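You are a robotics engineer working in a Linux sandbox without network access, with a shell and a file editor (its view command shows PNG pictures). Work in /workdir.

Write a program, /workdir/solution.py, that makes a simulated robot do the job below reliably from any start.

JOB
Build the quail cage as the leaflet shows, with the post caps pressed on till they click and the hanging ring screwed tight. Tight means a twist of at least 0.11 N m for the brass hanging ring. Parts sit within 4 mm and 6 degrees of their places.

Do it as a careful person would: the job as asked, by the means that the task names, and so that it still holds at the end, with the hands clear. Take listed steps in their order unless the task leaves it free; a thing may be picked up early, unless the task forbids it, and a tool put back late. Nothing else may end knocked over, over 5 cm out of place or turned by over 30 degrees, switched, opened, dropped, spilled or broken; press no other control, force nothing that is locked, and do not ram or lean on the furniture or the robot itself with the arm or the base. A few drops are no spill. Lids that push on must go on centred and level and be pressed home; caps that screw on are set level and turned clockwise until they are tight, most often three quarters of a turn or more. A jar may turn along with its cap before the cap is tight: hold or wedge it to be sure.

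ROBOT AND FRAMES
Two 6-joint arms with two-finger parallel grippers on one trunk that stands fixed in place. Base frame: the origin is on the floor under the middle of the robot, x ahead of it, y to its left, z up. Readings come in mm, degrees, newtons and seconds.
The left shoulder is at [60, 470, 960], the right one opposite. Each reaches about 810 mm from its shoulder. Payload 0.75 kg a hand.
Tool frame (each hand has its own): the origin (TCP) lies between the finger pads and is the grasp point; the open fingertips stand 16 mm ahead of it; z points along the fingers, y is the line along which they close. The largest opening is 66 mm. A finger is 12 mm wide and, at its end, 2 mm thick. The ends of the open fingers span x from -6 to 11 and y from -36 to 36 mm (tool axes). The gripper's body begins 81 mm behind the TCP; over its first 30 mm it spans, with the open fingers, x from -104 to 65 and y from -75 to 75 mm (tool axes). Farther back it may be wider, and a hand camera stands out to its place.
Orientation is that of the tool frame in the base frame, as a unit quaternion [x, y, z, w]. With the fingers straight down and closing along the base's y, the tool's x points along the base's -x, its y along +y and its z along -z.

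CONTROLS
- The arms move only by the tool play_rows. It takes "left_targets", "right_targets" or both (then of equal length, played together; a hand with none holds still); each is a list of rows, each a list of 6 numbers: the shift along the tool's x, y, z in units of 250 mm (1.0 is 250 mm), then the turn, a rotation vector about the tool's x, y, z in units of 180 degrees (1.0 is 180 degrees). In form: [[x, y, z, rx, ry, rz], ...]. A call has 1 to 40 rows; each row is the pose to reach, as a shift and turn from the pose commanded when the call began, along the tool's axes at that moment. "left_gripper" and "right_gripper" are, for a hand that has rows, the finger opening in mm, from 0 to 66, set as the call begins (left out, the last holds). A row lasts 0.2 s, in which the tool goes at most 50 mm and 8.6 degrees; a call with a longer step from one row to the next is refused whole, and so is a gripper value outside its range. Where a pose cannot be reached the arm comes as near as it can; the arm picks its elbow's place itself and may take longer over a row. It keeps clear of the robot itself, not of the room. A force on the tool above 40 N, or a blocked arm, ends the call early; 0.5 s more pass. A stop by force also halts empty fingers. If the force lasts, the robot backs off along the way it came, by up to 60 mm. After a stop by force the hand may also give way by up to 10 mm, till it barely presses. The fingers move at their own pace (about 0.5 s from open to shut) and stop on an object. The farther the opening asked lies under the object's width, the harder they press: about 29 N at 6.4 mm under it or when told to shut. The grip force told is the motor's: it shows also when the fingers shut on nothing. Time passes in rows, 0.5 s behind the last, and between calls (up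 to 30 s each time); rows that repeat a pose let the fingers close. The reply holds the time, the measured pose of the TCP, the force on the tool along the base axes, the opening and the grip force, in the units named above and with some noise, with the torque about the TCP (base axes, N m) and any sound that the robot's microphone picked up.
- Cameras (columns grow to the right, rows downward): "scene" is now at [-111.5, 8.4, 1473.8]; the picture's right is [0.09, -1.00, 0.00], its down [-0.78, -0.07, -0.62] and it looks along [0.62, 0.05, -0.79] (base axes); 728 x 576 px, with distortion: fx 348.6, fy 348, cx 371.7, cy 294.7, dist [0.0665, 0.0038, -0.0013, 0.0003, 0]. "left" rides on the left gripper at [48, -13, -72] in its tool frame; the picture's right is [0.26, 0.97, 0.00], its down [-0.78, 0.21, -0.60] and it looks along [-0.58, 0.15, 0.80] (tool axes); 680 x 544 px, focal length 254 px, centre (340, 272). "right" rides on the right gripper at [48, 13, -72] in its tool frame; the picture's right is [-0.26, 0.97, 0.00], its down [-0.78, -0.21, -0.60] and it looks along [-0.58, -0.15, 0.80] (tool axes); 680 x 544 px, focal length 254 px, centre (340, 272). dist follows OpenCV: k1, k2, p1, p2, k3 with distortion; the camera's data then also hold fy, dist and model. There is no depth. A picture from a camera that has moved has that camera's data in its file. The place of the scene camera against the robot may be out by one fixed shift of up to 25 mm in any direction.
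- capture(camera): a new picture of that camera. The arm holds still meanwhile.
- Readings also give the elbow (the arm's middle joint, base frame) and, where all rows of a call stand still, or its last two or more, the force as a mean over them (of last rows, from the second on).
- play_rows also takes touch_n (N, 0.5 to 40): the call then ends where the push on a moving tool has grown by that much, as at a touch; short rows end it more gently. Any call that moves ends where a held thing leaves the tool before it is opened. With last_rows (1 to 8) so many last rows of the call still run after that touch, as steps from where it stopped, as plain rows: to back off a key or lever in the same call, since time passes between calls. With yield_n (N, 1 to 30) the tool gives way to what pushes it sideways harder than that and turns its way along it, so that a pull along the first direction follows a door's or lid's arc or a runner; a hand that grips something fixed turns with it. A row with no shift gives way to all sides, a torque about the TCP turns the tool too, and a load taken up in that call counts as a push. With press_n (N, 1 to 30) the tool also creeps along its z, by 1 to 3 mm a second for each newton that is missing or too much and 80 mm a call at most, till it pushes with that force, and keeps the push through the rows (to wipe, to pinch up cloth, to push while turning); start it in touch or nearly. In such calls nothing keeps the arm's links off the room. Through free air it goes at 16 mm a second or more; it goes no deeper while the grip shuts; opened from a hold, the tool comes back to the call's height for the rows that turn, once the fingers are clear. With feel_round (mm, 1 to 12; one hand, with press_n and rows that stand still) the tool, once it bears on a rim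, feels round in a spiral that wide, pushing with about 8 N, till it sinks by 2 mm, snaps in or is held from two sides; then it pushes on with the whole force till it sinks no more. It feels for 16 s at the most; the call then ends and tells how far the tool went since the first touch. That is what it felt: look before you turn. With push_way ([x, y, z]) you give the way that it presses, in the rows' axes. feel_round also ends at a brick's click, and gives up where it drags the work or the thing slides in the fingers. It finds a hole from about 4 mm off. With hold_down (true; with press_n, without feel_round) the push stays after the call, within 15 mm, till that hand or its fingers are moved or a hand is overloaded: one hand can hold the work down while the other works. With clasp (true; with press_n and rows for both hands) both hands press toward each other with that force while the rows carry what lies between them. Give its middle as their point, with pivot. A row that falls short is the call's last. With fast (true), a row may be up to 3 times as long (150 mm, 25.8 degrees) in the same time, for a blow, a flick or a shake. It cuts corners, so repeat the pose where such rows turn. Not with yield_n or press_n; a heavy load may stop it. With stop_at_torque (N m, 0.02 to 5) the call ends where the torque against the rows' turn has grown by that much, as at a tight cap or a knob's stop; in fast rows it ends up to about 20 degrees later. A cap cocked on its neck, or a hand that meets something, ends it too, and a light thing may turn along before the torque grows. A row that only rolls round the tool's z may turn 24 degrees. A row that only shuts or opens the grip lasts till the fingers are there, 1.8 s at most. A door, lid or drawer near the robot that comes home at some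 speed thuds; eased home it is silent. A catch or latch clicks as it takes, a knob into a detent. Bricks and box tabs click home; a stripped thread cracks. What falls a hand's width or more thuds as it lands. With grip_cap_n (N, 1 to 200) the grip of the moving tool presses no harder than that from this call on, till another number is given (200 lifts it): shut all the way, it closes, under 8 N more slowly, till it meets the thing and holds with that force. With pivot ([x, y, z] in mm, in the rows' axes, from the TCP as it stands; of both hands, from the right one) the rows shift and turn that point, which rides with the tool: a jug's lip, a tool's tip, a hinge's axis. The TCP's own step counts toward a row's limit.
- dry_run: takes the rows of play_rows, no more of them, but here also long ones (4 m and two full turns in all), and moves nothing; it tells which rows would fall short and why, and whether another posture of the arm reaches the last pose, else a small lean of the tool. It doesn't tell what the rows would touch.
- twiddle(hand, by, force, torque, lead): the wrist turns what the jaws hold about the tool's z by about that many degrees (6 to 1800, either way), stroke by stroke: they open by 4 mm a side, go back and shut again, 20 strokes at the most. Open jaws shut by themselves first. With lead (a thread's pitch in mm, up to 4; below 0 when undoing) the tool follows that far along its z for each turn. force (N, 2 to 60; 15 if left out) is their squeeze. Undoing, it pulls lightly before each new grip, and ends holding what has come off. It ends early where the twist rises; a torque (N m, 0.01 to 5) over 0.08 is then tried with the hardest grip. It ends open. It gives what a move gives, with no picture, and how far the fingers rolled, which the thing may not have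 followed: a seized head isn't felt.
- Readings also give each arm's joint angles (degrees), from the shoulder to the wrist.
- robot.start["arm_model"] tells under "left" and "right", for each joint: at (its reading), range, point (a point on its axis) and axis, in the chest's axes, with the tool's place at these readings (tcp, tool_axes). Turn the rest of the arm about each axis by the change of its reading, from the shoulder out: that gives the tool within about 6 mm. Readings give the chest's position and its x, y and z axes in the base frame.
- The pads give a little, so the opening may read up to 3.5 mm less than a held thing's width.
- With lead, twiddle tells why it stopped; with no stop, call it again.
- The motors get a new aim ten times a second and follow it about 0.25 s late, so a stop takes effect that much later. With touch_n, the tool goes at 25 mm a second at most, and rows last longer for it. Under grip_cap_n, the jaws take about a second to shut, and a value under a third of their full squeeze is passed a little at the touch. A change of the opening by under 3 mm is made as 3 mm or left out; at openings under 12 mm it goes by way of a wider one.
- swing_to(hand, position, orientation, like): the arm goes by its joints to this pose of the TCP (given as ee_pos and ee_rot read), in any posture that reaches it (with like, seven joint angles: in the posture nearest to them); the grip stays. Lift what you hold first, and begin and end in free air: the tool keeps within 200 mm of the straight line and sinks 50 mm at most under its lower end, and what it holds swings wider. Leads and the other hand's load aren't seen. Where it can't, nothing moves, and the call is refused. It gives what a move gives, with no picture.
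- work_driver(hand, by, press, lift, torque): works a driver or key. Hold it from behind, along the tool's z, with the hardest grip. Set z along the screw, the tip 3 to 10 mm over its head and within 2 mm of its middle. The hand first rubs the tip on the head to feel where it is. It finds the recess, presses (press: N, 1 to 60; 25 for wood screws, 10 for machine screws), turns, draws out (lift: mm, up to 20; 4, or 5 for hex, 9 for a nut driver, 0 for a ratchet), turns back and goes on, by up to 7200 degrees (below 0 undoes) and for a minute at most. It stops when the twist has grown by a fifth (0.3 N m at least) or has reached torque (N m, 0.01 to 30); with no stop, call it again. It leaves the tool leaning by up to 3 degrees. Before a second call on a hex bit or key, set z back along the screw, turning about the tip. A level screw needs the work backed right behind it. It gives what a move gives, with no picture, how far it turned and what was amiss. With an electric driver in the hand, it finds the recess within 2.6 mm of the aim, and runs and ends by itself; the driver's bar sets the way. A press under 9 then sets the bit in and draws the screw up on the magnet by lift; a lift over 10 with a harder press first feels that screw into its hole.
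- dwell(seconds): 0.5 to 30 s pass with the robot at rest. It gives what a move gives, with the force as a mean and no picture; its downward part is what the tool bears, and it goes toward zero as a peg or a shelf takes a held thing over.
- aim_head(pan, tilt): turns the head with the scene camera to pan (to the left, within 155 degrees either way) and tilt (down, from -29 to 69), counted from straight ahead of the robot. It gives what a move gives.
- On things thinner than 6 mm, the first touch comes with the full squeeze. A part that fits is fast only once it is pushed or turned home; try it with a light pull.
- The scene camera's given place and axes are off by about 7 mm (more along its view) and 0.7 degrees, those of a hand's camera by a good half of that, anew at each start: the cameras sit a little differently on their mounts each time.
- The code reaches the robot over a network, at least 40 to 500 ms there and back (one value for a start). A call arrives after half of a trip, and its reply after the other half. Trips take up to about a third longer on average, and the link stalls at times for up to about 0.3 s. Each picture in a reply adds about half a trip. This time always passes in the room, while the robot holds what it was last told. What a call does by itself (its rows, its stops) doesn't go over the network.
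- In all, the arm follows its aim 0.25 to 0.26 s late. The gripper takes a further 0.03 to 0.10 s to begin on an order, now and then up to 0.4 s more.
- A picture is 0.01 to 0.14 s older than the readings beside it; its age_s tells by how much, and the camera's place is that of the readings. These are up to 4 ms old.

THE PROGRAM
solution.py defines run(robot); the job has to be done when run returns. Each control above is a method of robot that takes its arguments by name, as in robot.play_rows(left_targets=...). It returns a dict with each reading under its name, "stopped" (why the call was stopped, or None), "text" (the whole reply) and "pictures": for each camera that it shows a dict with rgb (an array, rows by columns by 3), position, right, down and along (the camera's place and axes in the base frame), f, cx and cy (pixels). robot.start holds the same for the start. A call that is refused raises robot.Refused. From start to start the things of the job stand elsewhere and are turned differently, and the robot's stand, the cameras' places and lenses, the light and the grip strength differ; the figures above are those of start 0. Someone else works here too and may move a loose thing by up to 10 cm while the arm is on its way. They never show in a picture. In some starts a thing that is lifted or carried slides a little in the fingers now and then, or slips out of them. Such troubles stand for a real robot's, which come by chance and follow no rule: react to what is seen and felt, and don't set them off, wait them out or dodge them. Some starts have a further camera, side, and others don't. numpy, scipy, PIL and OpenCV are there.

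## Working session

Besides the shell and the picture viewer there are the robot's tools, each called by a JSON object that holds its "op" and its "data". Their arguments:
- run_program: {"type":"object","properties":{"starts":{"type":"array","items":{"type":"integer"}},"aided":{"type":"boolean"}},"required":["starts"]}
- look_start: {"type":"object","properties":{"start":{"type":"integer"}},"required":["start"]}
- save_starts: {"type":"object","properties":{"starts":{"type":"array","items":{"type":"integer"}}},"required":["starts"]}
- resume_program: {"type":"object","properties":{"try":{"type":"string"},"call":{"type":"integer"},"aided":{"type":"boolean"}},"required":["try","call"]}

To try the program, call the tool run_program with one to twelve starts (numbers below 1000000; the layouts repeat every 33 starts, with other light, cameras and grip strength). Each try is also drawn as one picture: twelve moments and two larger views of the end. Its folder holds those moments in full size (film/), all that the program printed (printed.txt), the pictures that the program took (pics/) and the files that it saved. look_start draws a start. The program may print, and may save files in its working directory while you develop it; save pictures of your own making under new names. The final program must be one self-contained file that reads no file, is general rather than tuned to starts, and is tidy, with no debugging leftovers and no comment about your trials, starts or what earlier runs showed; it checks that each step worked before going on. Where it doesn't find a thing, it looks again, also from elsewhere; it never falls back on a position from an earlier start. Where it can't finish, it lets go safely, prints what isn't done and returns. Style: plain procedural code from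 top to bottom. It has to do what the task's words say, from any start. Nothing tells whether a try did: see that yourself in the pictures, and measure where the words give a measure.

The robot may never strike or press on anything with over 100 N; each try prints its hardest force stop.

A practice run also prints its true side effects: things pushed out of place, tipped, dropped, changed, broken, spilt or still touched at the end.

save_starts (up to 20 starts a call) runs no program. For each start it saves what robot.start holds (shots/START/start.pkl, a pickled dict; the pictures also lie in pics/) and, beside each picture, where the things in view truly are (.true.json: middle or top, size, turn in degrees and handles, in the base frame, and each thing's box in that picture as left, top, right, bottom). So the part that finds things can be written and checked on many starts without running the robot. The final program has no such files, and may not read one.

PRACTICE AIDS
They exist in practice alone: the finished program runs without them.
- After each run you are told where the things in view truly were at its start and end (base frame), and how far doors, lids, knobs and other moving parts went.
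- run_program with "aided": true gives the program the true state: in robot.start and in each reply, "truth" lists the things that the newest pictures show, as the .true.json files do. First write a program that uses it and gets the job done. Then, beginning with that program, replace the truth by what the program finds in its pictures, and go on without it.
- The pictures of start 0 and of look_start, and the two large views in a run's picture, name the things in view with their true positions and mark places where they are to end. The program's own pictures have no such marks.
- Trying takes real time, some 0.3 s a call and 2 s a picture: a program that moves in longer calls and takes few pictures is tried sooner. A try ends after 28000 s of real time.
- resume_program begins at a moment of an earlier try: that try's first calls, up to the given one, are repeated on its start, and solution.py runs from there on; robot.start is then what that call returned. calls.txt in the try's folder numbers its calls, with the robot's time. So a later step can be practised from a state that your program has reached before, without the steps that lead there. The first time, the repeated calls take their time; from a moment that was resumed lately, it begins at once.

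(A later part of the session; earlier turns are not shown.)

```bash
cd /workdir; ls; wc -l src/*.py; cat src/a_arm.py src/b_parts.py
```

```text
__pycache__
build.sh
dev
mont.py
pics
runs
shots
show.py
solution.py
src
start0
v
   152 src/a_arm.py
   155 src/b_parts.py
   416 src/c_see.py
   309 src/d_move.py
   228 src/e_look.py
   206 src/f_find.py
   446 src/g_handle.py
   528 src/h_job.py
   170 src/z_run.py
  2610 total
"""Builds the quail cage of the leaflet with two soft arms.

One Kalman filter holds the errors of the arms and cameras and the pose of every part. It is fed with
the parts' edges as found in the pictures. Units: mm, degrees, newtons; a pose is a 4 x 4 matrix.
"""
from contextlib import suppress
from functools import cache
from types import SimpleNamespace

import cv2
import numpy as np

cv2.setNumThreads(1)
inv = np.linalg.inv
norm = np.linalg.norm
W = SimpleNamespace()  # all that is known about the robot and the table; filled in by begin()

# ---------------------------------------------------------------- poses

UP = np.array([0.0, 0.0, 1.0])


def turn(vector):
    """Rotation matrix of a rotation vector in degrees."""
    return cv2.Rodrigues(np.radians(np.array(vector, float)))[0]


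def turn_of(R):
    """Rotation vector, in degrees, of a rotation matrix."""
    skew = np.array([R[2, 1] - R[1, 2], R[0, 2] - R[2, 0], R[1, 0] - R[0, 1]]) / 2
    size, cos = norm(skew), (np.trace(R) - 1) / 2
    if size < 1e-4 and cos < 0:
        return np.degrees(cv2.Rodrigues(np.array(R))[0].ravel())
    return skew * np.degrees(np.arctan2(size, cos)) / max(size, 1e-12)


def pose(place=(0, 0, 0), R=None):
    M = np.eye(4)
    M[:3, 3] = place
    if R is not None:
        M[:3, :3] = R
    return M


def flat(x, y, z, yaw=0.0):
    return pose([x, y, z], turn([0, 0, yaw]))


def yaw_of(M, axis=0):
    return np.degrees(np.arctan2(M[1, axis], M[0, axis]))


def wrap(angle, period=360.0):
    return (angle + period / 2) % period - period / 2


def carry(M, points):
    return np.asarray(points, float) @ M[:3, :3].T + M[:3, 3]


def lifted(M, height):
    return pose([0, 0, height]) @ M


def between(A, B, share):
    return pose(A[:3, 3] + share * (B - A)[:3, 3], turn(share * turn_of(B[:3, :3] @ A[:3, :3].T)) @ A[:3, :3])


def unit(v):
    return v / np.maximum(norm(v, axis=-1, keepdims=True), 1e-9)


def cross(a, b):
    return a[..., [1, 2, 0]] * b[..., [2, 0, 1]] - a[..., [2, 0, 1]] * b[..., [1, 2, 0]]


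def pointing(yaw, tilt, roll=0.0):
    """Tool axes: fingers down, swung up by tilt towards the direction yaw, then rolled."""
    return turn([0, 0, yaw]) @ turn([0, 180 - tilt, 0]) @ turn([0, 0, roll])


# ---------------------------------------------------------------- the arms

HANDS = ("left", "right")
OTHER = {"left": "right", "right": "left"}
SENSE = {"left": -1, "right": 1}  # the arms are mirror images
SHOULDER = {"left": np.array([60.0, 470.0, 960.0]), "right": np.array([60.0, -470.0, 960.0])}
UPPER_ARM, FOREARM, WRIST = np.array([60.0, 0.0, 300.0]), 300.0, 199.8
JOINT_LOW = np.array([-120, -70, 24, -165, 12, -171.0])  # clear of the stops and the singular postures
JOINT_HIGH = np.array([120, 68.5, 165, 165, 120, 171.0])


def base_of(hand, true):
    """The pose of an arm's shoulder: the true one, or the one that the robot reckons with."""
    return where(hand + " base") if true else pose(SHOULDER[hand])


def links(hand, q, true=True):
    """Tool pose, and a point on each joint's axis with the axis itself."""
    s, base = SENSE[hand], base_of(hand, true)
    shoulder, R = base[:3, 3], base[:3, :3] @ turn([0, 0, s * q[0]])
    side = R[:, 1]
    elbow = shoulder + R @ turn([0, q[1], 0]) @ UPPER_ARM
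    R = R @ turn([0, q[1] + q[2] - 90, 0])
    wrist, along = elbow + FOREARM * R[:, 0], R[:, 0]
    R = R @ turn([s * q[3], 0, 0])
    hinge = R[:, 1]
    R = R @ turn([0, q[4] + 90, 0]) @ turn([0, 0, s * q[5]])
    return (pose(wrist + WRIST * R[:, 2], R), np.array([shoulder, shoulder, elbow, wrist, wrist, wrist]),
            np.array([s * base[:3, 2], side, side, s * along, hinge, s * R[:, 2]]))


def forward(hand, q, true=True):
    return links(hand, q, true)[0]


def backward(hand, M, true=True):
    """Joint angles for a tool pose, with the elbow up and the wrist bent forward; None beyond reach."""
    M = inv(base_of(hand, true)) @ M
    s, w = SENSE[hand], M[:3, 3] - WRIST * M[:3, 2]
    d, upper = norm(w), norm(UPPER_ARM)
    if not 60 < d < upper + FOREARM - 0.1:
        return None
    azimuth, rise = np.degrees([np.arctan2(w[1], w[0]), np.arcsin(w[2] / d)])
    a = np.degrees(np.arccos((upper ** 2 + d * d - FOREARM ** 2) / (2 * upper * d)))
    b = np.degrees(np.arccos((FOREARM ** 2 + d * d - upper ** 2) / (2 * FOREARM * d)))
    lean = 90 - rise - a - np.degrees(np.arctan2(UPPER_ARM[0], UPPER_ARM[2]))
    R = (turn([0, 0, azimuth]) @ turn([0, b - rise, 0])).T @ M[:3, :3]
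    roll, bend, spin = np.degrees([np.arctan2(R[1, 2], -R[2, 2]), np.arccos(np.clip(R[0, 2], -1, 1)),
                                   np.arctan2(R[0, 1], -R[0, 0])])
    return np.array([s * azimuth, lean, b - rise + 90 - lean, s * roll, bend, s * spin])


def weight_on(hand, q):
    """Torque of the arm's own weight about each joint, in N m."""
    tool, points, axes = links(hand, q, False)
    middles = np.array([0.3 * points[1] + 0.7 * points[2], 0.4 * points[2] + 0.6 * points[3],
                        carry(tool, [-8, 0, -105])])
    pulls = np.array([[1, 1, 1], [1, 1, 1], [0, 1, 1], [0, 0, 1], [0, 0, 1], [0, 0, 1]]) * [7.8, 7.3, 7.1]
    return (cross(pulls @ middles - pulls.sum(1)[:, None] * points, -UP) * axes).sum(1) / 1000


def twists(points, axes):
    """Twists (speed at the origin, spin) of turns by one degree about the given axes, as columns."""
    return np.radians(np.hstack([cross(points, axes), axes])).T


def speeds(twist, point):
    """How a point moves under each column of twist."""
    return twist[:3] + cross(twist[3:].T, np.asarray(point, float)).T


# ---------------------------------------------------------------- shapes of the parts

TABLE = 733.0
COLOURS = dict(table=(120, 130, 145), walnut=(108, 75, 58), beech=(165, 138, 102),
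               rack=(125, 104, 78), brass=(160, 122, 42), wire=(185, 165, 100), red=(145, 52, 55), teal=(48, 108, 120),
               crimson=(120, 52, 68), yellow=(175, 152, 62), blue=(100, 120, 195), white=(190, 197, 208),
               sand=(185, 165, 135), grit=(138, 140, 148), seed=(140, 108, 45),
               hole=(45, 32, 25), paper=(175, 180, 190), metal=(55, 57, 68))
FLOOR, WELL_DEPTH = 30.0, 14.0
WELLS = {"dish": (0.0, 34.0, 28.6), "blue": (36.0, -40.0, 21.6), "yellow": (-36.0, -40.0, 21.6)}  # x, y, radius
CUP_RADIUS = {"dish": 28.0, "blue": 21.0, "yellow": 21.0}
CORNER, TENON, POST_TOP, PEG_TOP = 85.0, 14.0, 140.0, 163.0  # a post's heights count from the top of its tenon
GROOVE = 6.7
PANEL_HEIGHT = {"wall": 139.0, "gate": 46.0, "door": 92.0}
ROOF_PLATE, KNOB_TOP, STUD_TOP = 8.0, 72.0, 84.0
CAP_OUTLINE = [(9.7, 0), (9.7, 13), (10.8, 16.5), (9.3, 22), (0.8, 31.5)]  # radius, height
BARREL, EYE_MIDDLE, EYE, WIRE = (11.8, 14.5), 31.3, 14.0, 2.6
QUARTERS = [np.array([x, y, 0.0]) for x, y in ((1, 1), (-1, 1), (-1, -1), (1, -1))]
POSTS, CAPS = [f"post {k}" for k in range(4)], [f"cap {k}" for k in range(4)]
PANELS = ["gate", "door", "wall 0", "wall 1", "wall 2"]
SMALL = [*WELLS, "ring", *CAPS]
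PARTS = ["floor", "roof", *POSTS, *PANELS, *SMALL]
POST_SLOTS = [flat(395 + 65 * k, -180, 20) for k in range(4)]  # on the racks, whose frame lies on the table
PANEL_SLOTS = [flat(360 + 60 * k, 260, 6, 90) for k in range(5)]


def edge_rows(points, along, out, one, two, colour, beyond=None):
    """Edge samples: place, direction, way out, the two faces' normals, colour inside, colour outside or 0."""
    columns = (points, along, out, one, two, COLOURS[colour], COLOURS[beyond] if beyond else (0, 0, 0))
    return np.hstack([np.broadcast_to(np.asarray(c, float), np.shape(points)) for c in columns])


def spaced(length, step):
    count = max(2, int(length / step))
    return ((np.arange(count) + 0.5) / count - 0.5) * (length - min(2.0, 0.2 * length))


def box_edges(middle, size, colour, step=6.0):
    rows, axes = [], np.eye(3)
    for k in range(3):
        for a, b, _ in QUARTERS:
            one, two = a * axes[k - 1], b * axes[k - 2]
            points = middle + (one + two) * size / 2 + spaced(size[k], step)[:, None] * axes[k]
            rows.append(edge_rows(points, axes[k], one + two, one, two, colour))
    return np.vstack(rows)


def spokes(count, phase=0.0):
    a = (np.arange(count) + phase) * 2 * np.pi / count
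    return np.stack([np.cos(a), np.sin(a), 0 * a], 1)


def circle_edges(middle, radius, colour, beyond, count=24, face=UP):
    out = spokes(count)
    return edge_rows(middle + radius * out, cross(UP, out), out, face, -face, colour, beyond)


def lathe_edges(outline, colour, step=2.5):
    """Edges of a turned body whose outline is given as (radius, height) from the bottom up."""
    outline = np.array([(0, outline[0][1]), *outline, (0, outline[-1][1])], float)
    slopes = unit(np.diff(outline, axis=0))
    rows, out = [], spokes(48)
    for k in range(1, len(outline) - 1):
        rim = spokes(int(np.clip(3 * outline[k, 0], 6, 48)))
        one, two = (dz * rim - dr * UP for dr, dz in slopes[k - 1:k + 1])
        rows.append(edge_rows(outline[k, 0] * rim + outline[k, 1] * UP, cross(UP, rim), one + two, one, two, colour))
    for k in range(1, len(outline) - 2):
        dr, dz = slopes[k]
        one, two = (dz * spokes(48, phase) - dr * UP for phase in (-0.5, 0.5))
        for t in spaced(norm(outline[k + 1] - outline[k]), step):
            r, z = (outline[k] + outline[k + 1]) / 2 + t * slopes[k]
            rows.append(edge_rows(r * out + z * UP, dr * out + dz * UP, one + two, one, two, colour))
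    return np.vstack(rows)


def eye_edges():
    rows, across = [], np.array([0.0, 1.0, 0.0])
    for out in spokes(28)[:, [0, 2, 1]]:
        if out[2] > -0.8:
            normal, one, two = (spokes(16, phase)[:, :2] @ [out, across] for phase in (0, -0.5, 0.5))
            rows.append(edge_rows(EYE_MIDDLE * UP + EYE * out + WIRE * normal, cross(out, across), normal, one, two,
                                  "wire"))
    return np.vstack(rows)


def post_edges():
    """The corners of a post, its ends beside the grooves, and the lips of the grooves."""
    rows, heights = [], np.arange(2.0, POST_TOP, 5)[:, None] * UP
    for out in spokes(4):
        side, ribs = cross(UP, out), np.array([-9.5, -7.5, -5.5, 5.5, 7.5, 9.5])[:, None]
        rows.append(edge_rows(11 * (out + side) + heights, UP, out + side, out, side, "walnut"))
        rows.append(edge_rows(11 * out + ribs * side, side, out - UP, out, -UP, "walnut"))
        rows.append(edge_rows(11 * out + ribs[[0, 1, 4, 5]] * side + POST_TOP * UP, side, out + UP, out, UP, "walnut"))
        rows += [edge_rows(11 * out + GROOVE / 2 * lip + heights[1:-3:2], UP, lip, out, -out, "hole", "walnut")
                 for lip in (side, -side)]
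    return np.vstack(rows)


def shape(boxes=(), lathes=(), marks=(), plain=(), drums=(), hollow=()):
    """A shape from boxes (middle, size, colour), turned bodies (outline, colour) and further edges. Of plain
    boxes and drums no edges are looked for, and hollow boxes can be seen through. The shape's solids are
    rows of middle, half size, roundness, opacity and colour; its hull is a cloud of points on its outside.
    When it has tipped over, it is told by the outline of its first drum."""
    solids = [[*m, *np.divide(s, 2), 0, opaque, *COLOURS[c]]
              for some, opaque in ((boxes, 1), (plain, 1), (hollow, 0)) for m, s, c in some]
    for outline, colour in [*lathes, *drums]:
        radius, low, high = max(r for r, _ in outline), outline[0][1], outline[-1][1]
        solids.append([0, 0, (low + high) / 2, radius, radius, (high - low) / 2, 1, 1, *COLOURS[colour]])
    rows = [box_edges(np.array(m, float), np.array(s, float), c) for m, s, c in boxes]
    rows += [lathe_edges(*body) for body in lathes] + list(marks)
    unseen = [box_edges(np.array(m, float), np.array(s, float), c) for m, s, c in plain]
    hull = np.vstack(rows + unseen + [lathe_edges(*body) for body in drums])[:, :3]
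    edges = np.vstack(rows + [np.zeros((0, 21))])
    tipped = np.vstack([lathe_edges(*drums[0]), edges[edges[:, 18:].any(1)]]) if drums else edges
    return SimpleNamespace(solids=np.array(solids), edges=edges, tipped=tipped, hull=hull)


def make_shapes():
    shapes = {}
    marks = [circle_edges([x, y, 0], r, "hole", "walnut") for x, y, r in WELLS.values()]
    for corner in QUARTERS:
        for out in spokes(4):
            points = CORNER * corner + 7.1 * out + spaced(12, 3.5)[:, None] * cross(UP, out)
            marks.append(edge_rows(points, cross(UP, out), out, UP, -UP, "hole", "walnut"))
    shapes["floor"] = shape([((0, 0, -FLOOR / 2), (210, 210, FLOOR), "walnut")], marks=marks)
    for name, colour, filling in (("dish", "white", "sand"), ("blue", "blue", "grit"), ("yellow", "yellow", "seed")):
        r = CUP_RADIUS[name]
        rim = [circle_edges(32 * UP, r - 0.4, colour, None, 48), circle_edges(32 * UP, r - 3, filling, colour, 36)]
        collar = [(r + 2, WELL_DEPTH), (r + 2, WELL_DEPTH + 2)]  # hides the edge of the well
        shapes[name] = shape(drums=[([(r, 0), (r, 31.5)], colour), (collar, colour)], marks=rim)
    shapes["post"] = shape(lathes=[([(4.8, POST_TOP), (4.8, PEG_TOP - 3.5), (2.5, PEG_TOP)], "beech")],
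                           marks=[post_edges()], plain=[((0, 0, POST_TOP / 2), (22, 22, POST_TOP), "walnut"),
                                                        ((0, 0, -TENON / 2), (13, 13, TENON), "walnut")])
    for name, colour in (("wall", "beech"), ("gate", "red"), ("door", "teal")):
        h = PANEL_HEIGHT[name]
        shapes[name] = shape([((0, 0, z), (156, 6, 12), colour) for z in (6, h - 6)]
                             + [((x, 0, h / 2), (12, 6, h - 24), colour) for x in (-72, 72)],
                             plain=[((0, 0, h / 2), (132, 3, h - 24), "beech")])
    shapes["roof"] = shape([((0, 0, ROOF_PLATE / 2), (200, 200, ROOF_PLATE), "walnut")],
                           [([(12.5, 48), (12.5, KNOB_TOP)], "walnut"), ([(2.7, KNOB_TOP), (2.7, STUD_TOP)], "brass")],
                           [circle_edges(CORNER * c + ROOF_PLATE * UP, 5.5, "hole", "walnut", 12) for c in QUARTERS],
                           drums=[([(r, ROOF_PLATE), (r, z)], "crimson") for r, z in ((67, 22), (54, 36), (36, 47))])
    shapes["cap"] = shape(lathes=[(CAP_OUTLINE, "brass")], marks=[circle_edges(UP, 4.9, "hole", "brass", 16, -UP)])
    shapes["ring"] = shape(lathes=[([(BARREL[0], 0), BARREL], "brass")], marks=[eye_edges()],
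                           hollow=[((0, 0, EYE_MIDDLE), (2 * (EYE + WIRE), 2 * WIRE, 2 * (EYE + WIRE)), "brass")])
    blocks = [((slot[0, 3] + x, 260 + y, 20), (6, 18, 28), "rack") for slot in PANEL_SLOTS for x in (-7, 7)
              for y in (-70, 70)]
    shapes["racks"] = shape([((492.5, -180, 10), (255, 40, 20), "rack")]
                            + [((480, 260 + y, 3), (300, 18, 6), "rack") for y in (-70, 70)], plain=blocks)
    shapes["leaflet"] = shape(plain=[((10, 0, 142), (20, 430, 284), "paper")])
    shapes["trunk"] = shape(plain=[((0, 0, 790), (370, 1200, 100), "metal")]
                            + [((40, y, 870), (200, 170, 140), "metal") for y in (-470, 470)])
    return shapes
```

```bash
cd /workdir; cat src/d_move.py
```

```text
# ---------------------------------------------------------------- driving the joints

LAG = np.array([[0.15, 0.5, 0.72, 0.15, 0.3, 0.1], [-0.15, -0.1, -0.25, -0.15, -0.2, -0.1]])  # going down, going up
LAG_LOAD = np.array([[0, 0.3, 0, 1.0, 1.2, 0], [0, 0.07, 0, 1.0, 1.2, 0]])  # more degrees for each N m
LAG_ROOF = np.array([0, 0.45, 0.15, 0, 0.1, 0])  # more degrees under the weight of the roof
STILL = np.array([0.025, 0.04, 0.04, 0.1, 0.1, 0.15])  # smaller turns of a joint are not tried
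GIVE = np.array([0.13, 0.13, 0.13, 0.7, 0.6, 1.5])  # degrees that a joint gives way for each N m from outside
EVERY = np.arange(6)


class Trouble(Exception):
    """A step did not work."""


def joints_read(hand, reply):
    """The joint angles of a reply, sharpened by the finer reading of the tool's place."""
    q = np.delete(np.array(reply[hand + "_joint angles"], float), 2)
    tool, points, axes = links(hand, q, False)
    J = speeds(twists(points, axes), tool[:3, 3])
    return q + J.T @ np.linalg.solve(J @ J.T + 4 * np.eye(3), reply[hand + "_ee_pos"] - tool[:3, 3])


def order(control, **arguments):
    """Calls a control of the robot and takes in the readings."""
    try:
        W.reply = getattr(W.robot, control)(**arguments)
    except W.robot.Refused as refusal:
        raise Trouble(f"{control} was refused: {refusal}") from refusal
    heard = "".join(line for line in W.reply["text"].splitlines() if line.startswith("heard"))
    W.clicks += ("snap" in heard or "click" in heard) - ("pop" in heard)
    for hand in HANDS:
        note_joints(hand, joints_read(hand, W.reply))
        W.arm[hand].opening = W.reply[hand + "_opening"]
    return W.reply


def reach(hand, M):
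    """Joint angles for a tool pose, or None if there are none within the limits."""
    q = backward(hand, M)
    return q if q is not None and (q > JOINT_LOW).all() and (q < JOINT_HIGH).all() else None


def lag(hand, q, way):
    """By how much the joints come to rest beside their aim when they last went this way (0 down, 1 up)."""
    arm = W.arm[hand]
    load = LAG_LOAD * weight_on(hand, q) + LAG_ROOF * (arm.held == "roof")
    return (arm.lag + arm.local_lag * fading(q, arm.q) + load)[way, EVERY]


def fading(q, before):
    return np.exp(-np.abs(q - before).sum() / 40)


def effort(hand, path):
    """For each leg of a joint path, the share of a row's longest step that it takes."""
    tools = np.array([forward(hand, q, False) for q in path])
    shift = norm(np.diff(tools[:, :3, 3], axis=0), axis=1)
    swing = np.degrees(norm(np.diff(tools[:, :3, :3], axis=0), axis=(1, 2)) / 2 ** 0.5)
    return np.max([shift / 48, swing / 8.3, np.abs(np.diff(path, axis=0)).max(1) / 12], axis=0)


def play(hand, aims, opening=None, at_once=20, **options):
    """Plays joint aims as rows. Returns False if the robot stopped before their end."""
    arm, tools = W.arm[hand], []
    for last, aim, share in zip([arm.aim, *aims], aims, effort(hand, [arm.aim, *aims])):
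        count = int(share) + 1
        tools += [last + (aim - last) * k / count for k in range(1, count + 1)]
    if opening is not None:
        options[hand + "_gripper"] = float(opening)
    for start in range(0, len(tools), at_once):
        steps = [inv(forward(hand, arm.aim, False)) @ forward(hand, q, False) for q in tools[start:start + at_once]]
        rows = [[*map(float, M[:3, 3] / 250), *map(float, turn_of(M[:3, :3]) / 180)] for M in steps]
        reply = order("play_rows", **{hand + "_targets": rows}, **options)
        arm.aim = tools[start + len(steps) - 1]
        if reply["stopped"]:
            arm.aim, arm.anchored = arm.q.copy(), False
            return False
    return True


def drive(hand, path, pace=0.85, opening=None, free=True):
    """Follows a path of true joint angles, aiming ahead by the lag. In free air the lag is learnt."""
    arm, path = W.arm[hand], np.array([angles(hand), *path])
    along = np.r_[0, np.cumsum(effort(hand, path) + 1e-9)]
    count = int(along[-1] / pace + min(2.0, 4 * along[-1])) + 1
    tempo = np.minimum(np.minimum(np.arange(1, count + 1), np.arange(count, 0, -1)), 3)
    marks = along[-1] * np.cumsum(tempo) / tempo.sum()
    before, last, aim, way, aims = arm.q, arm.q, arm.aim, arm.way, []
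    for q in np.array([np.interp(marks, along, column) for column in path.T]).T:
        wanted = q - joint_error(hand)
        moving = np.abs(wanted - last) > STILL
        way, last = np.where(moving, wanted > last, way), np.where(moving, wanted, last)
        aim = np.where(moving, wanted - lag(hand, wanted, way), aim)
        aims.append(aim)
    arm.way = way
    if not play(hand, aims + [aim], opening):
        raise Trouble(f"the {hand} arm was stopped: {W.reply['stopped']}")
    if norm((where(hand) - forward(hand, path[-1]))[:3, 3]) > 25:
        raise Trouble(f"the {hand} arm is held up")
    arm.local_lag *= fading(arm.q, before)
    expected, reached = forward(hand, arm.aim + lag(hand, arm.q, way), False), forward(hand, arm.q, False)
    if free and norm(turn_of(reached[:3, :3] @ expected[:3, :3].T)) > 2:
        arm.anchored = False
    if free and arm.anchored:
        surprise = np.where(last != before, np.clip(arm.q - arm.aim - lag(hand, arm.q, way), -0.5, 0.5), 0)
        arm.lag[way, EVERY] += 0.15 * surprise
        arm.local_lag[way, EVERY] += 0.5 * surprise
        arm.lag, arm.local_lag = np.clip(arm.lag, LAG - 0.8, LAG + 0.8), np.clip(arm.local_lag, -0.7, 0.7)


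def anchor(hand):
    """Makes the robot's aim known again; rows count from it."""
    arm = W.arm[hand]
    tool = forward(hand, arm.q, False)
    angle = np.radians(turn_of(tool[:3, :3]))
    quaternion = [*(np.sin(norm(angle) / 2) * unit(angle)), np.cos(norm(angle) / 2)]
    arm.aim, arm.anchored = arm.q.copy(), True
    order("swing_to", hand=hand, position=tool[:3, 3].tolist(), orientation=list(map(float, quaternion)),
          like=np.insert(arm.q, 2, 0).tolist())


def set_fingers(hand, opening):
    if not play(hand, [W.arm[hand].aim] * 2, opening):
        raise Trouble(f"the {hand} fingers were stopped: {W.reply['stopped']}")


def press(hand, tool, force):
    """Aims so that the fingertips, at the present height over this pose, press straight down with about this force."""
    q = backward(hand, lifted(tool, (where(hand) - tool)[2, 3]))
    q = angles(hand) if q is None else q
    M, points, axes = links(hand, q)
    lever = np.degrees(speeds(twists(points, axes), carry(M, TIPS[0]))[2]) / 1000
    arm = W.arm[hand]
    arm.way = np.where(np.abs(lever) > 0.05, lever < 0, arm.way).astype(int)
    start, aim = arm.aim, q - joint_error(hand) - lag(hand, q, arm.way) - GIVE * lever * force
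    return play(hand, [start + (aim - start) * share for share in (0.25, 0.5, 0.75, 1, 1)])


def line(hand, start, end):
    """Joint angles along a straight way of the tool, or None if it leaves the arm's reach."""
    count = int(norm((end - start)[:3, 3]) / 12 + norm(turn_of(end[:3, :3] @ start[:3, :3].T)) / 5) + 1
    path = [backward(hand, between(start, end, k / count)) for k in range(1, count + 1)]
    if any(q is None or (q < JOINT_LOW - 6).any() or (q > JOINT_HIGH + 4).any() for q in path):
        return None
    return path


def slide(hand, end, pace=0.3, opening=None, free=True):
    path = line(hand, where(hand), end)
    if path is None:
        raise Trouble(f"the {hand} arm does not reach far enough")
    drive(hand, path, pace, opening, free)


def settle(hand, end, points, tolerance, tries=5):
    """Moves the tool to a pose until the points that it carries (tool frame) are level with their places.
    Returns how far they are still off."""
    for count in range(tries + 1):
        miss = norm((carry(where(hand), points) - carry(end, points)) * [1, 1, 0.4], axis=1).max()
        if miss < tolerance or count == tries:
            return miss
        slide(hand, end)


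# ---------------------------------------------------------------- keeping clear

def gaps(world, balls):
    """Gap between each ball and the nearest solid or the table."""
    offset = balls[:, None, :3] - world.middle
    ball, k = np.nonzero(norm(offset, axis=2) < norm(world.half, axis=1) + balls[:, 3:] + 25)
    local = np.einsum("ni,nij->nj", offset[ball, k], world.axes[k])
    beyond, round_ = np.abs(local) - world.half[k], world.round[k]
    beyond[round_, 0], beyond[round_, 1] = norm(local[round_, :2], axis=1) - world.half[k[round_], 0], -1e3
    least = balls[:, 2] - TABLE
    np.minimum.at(least, ball, norm(np.maximum(beyond, 0), axis=1) + np.minimum(beyond.max(1), 0))
    return least - balls[:, 3]


def ball_gap(some, others):
    return (norm(some[:, None, :3] - others[:, :3], axis=2) - some[:, 3:] - others[:, 3]).min()


def tool_balls(hand, opening=None, loaded=True):
    """Balls round the hand and what it holds, in the tool's frame."""
    arm = W.arm[hand]
    balls = hand_balls(hand, arm.opening if opening is None else opening)
    if arm.held and loaded:
        points = W.shapes[kind(arm.held)].hull
        points = points[np.unique(np.round(points / 18), axis=0, return_index=True)[1]]
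        radii = np.full(len(points), 10 if arm.held == "roof" else 3)
        balls = np.vstack([balls, np.c_[carry(inv(where(hand)) @ where(arm.held), points), radii]])
    return balls


def room(hand, q, on_tool, world, other=None):
    """The arm's least gap to the things and to the other arm's balls. Big balls need more room than small ones."""
    balls = arm_balls(hand, q, on_tool)
    balls[:, 3] *= 1.12
    gap = min(gaps(world, balls).min(), 25.0)
    return gap if other is None else min(gap, ball_gap(balls, other) - 12)


def other_balls(hand):
    other = OTHER[hand]
    return arm_balls(other, angles(other), tool_balls(other))


def strain(q):
    """Grows as the joints near their limits."""
    return np.square(np.maximum(1 - np.minimum(q - JOINT_LOW, JOINT_HIGH - q) / [20, 20, 30, 60, 30, 45], 0)).sum()


def sweep(hand, corners, upright):
    """A dense joint path through these postures. The tool's axis upright (tool frame) keeps pointing up."""
    path = []
    for a, b in zip(corners, corners[1:]):
        count = int((np.abs(b - a) / [2, 2, 2, 5, 5, 7]).max()) + 1
        for k in range(1, count + 1):
            q = a + (b - a) * k / count
            if upright is not None and k < count:
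                tool = forward(hand, q)
                lean = cross(tool[:3, :3] @ upright, UP)
                R = turn(np.degrees(np.arcsin(min(norm(lean), 1))) * unit(lean)) @ tool[:3, :3]
                q = reach(hand, pose(tool[:3, 3] + WRIST * (R[:, 2] - tool[:3, 2]), R))
                if q is None or np.abs(q - (path or [a])[-1]).max() > 25:
                    return None
            path.append(q)
    return path


def detours(hand, q, upright):
    """Postures near q, from which the hand has more room: raised and drawn towards the shoulder."""
    tool = forward(hand, q)
    inward = unit((SHOULDER[hand] - tool[:3, 3]) * [1, 1, 0])
    found = [reach(hand, pose(up * UP + back * inward) @ tool) for up, back in (
        (50, 0), (50, 40), (110, 0), (110, 50), (130, 25), (180, 40), (180, 110), (260, 130), (20, 100))]
    if upright is None:
        found += [q - [0, rise, 0, 0, 0, 0] for rise in (10, 22, 35) if q[1] - rise > JOINT_LOW[1]]
    return [p for p in found if p is not None]


def route(hand, goal, opening=None, margin=15, steady=WELLS.keys() | {"roof", *POSTS, *PANELS}):
    """A joint path to the goal that keeps the margin from everything, or None. The steady parts stay upright."""
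    arm, start = W.arm[hand], angles(hand)
    world, other = solids(without=hand), other_balls(hand)
    on_tool = tool_balls(hand, max(arm.opening, opening or 0))
    upright = None
    if arm.held in steady and where(arm.held)[2, 2] > 0.9:
        upright = where(arm.held)[:3, 2] @ where(hand)[:3, :3]
    ends = [(forward(hand, q)[:3, 3], min(room(hand, q, on_tool, world, other), 16) - 1) for q in (start, goal)]
    if ends[1][1] < -6:
        return None
    legs = {}

    def clear(a, b):
        key = a.tobytes() + b.tobytes()
        if key not in legs:
            path = sweep(hand, [a, b], upright)
            for k in W.dice.permutation(len(path or ())):
                place = forward(hand, path[k])[:3, 3]
                needed = min([margin] + [gap + 0.15 * norm(place - end) for end, gap in ends])
                if room(hand, path[k], on_tool, world, other) < needed:
                    path = None
                    break
            legs[key] = path
        return legs[key]

    ways = [[a, b] for a in [start] + detours(hand, start, upright) for b in [goal] + detours(hand, goal, upright)]
    ways.sort(key=lambda way: effort(hand, [start, *way, goal]).sum())
    for way in ways + [[a, (a + b) / 2 + W.dice.normal(size=6) * [20, 15, 15, 25, 20, 25] - [0, 15, 0, 0, 0, 0], b]
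                       for a, b in ways]:
        corners = [start, *way, goal]
        if all((q > JOINT_LOW - 6).all() and (q < JOINT_HIGH + 4).all() for q in way) and all(
                clear(a, b) for a, b in zip(corners, corners[1:])):
            return [q for a, b in zip(corners, corners[1:]) for q in clear(a, b)]
    return None


def park(hand):
    """Takes an empty hand out of the way, high up on its own side."""
    goal = reach(hand, pose([330, -SENSE[hand] * 470, 1080], pointing(0, 15)))
    path = route(hand, goal) or route(hand, goal, margin=6)
    if path is None:
        raise Trouble(f"the {hand} arm finds no way back")
    drive(hand, path)


def make_way(hand, tools):
    """Sends the other arm off if it stands near these tool poses."""
    postures = [q for q in (backward(hand, tool) for tool in tools) if q is not None]
    balls = np.vstack([arm_balls(hand, q, tool_balls(hand, 66)) for q in postures])
    if ball_gap(balls, other_balls(hand)) < 22:
        park(OTHER[hand])


def travel(hand, goal, opening=None):
    """Takes the arm to a posture along a clear way, sending the other arm off if it must."""
    path = route(hand, goal, opening) or route(hand, goal, opening, 10)
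    if path is None and not W.arm[OTHER[hand]].held:
        park(OTHER[hand])
        path = (route(hand, goal, opening) or route(hand, goal, opening, 10) or route(hand, goal, opening, 10, WELLS)
                or route(hand, goal, opening, 5) or route(hand, goal, opening, 5, WELLS))
    if path is None:
        raise Trouble(f"the {hand} arm finds no clear way")
    drive(hand, path, 0.55 if W.arm[hand].held else 0.85, opening)
    if not W.arm[hand].anchored:
        anchor(hand)
```

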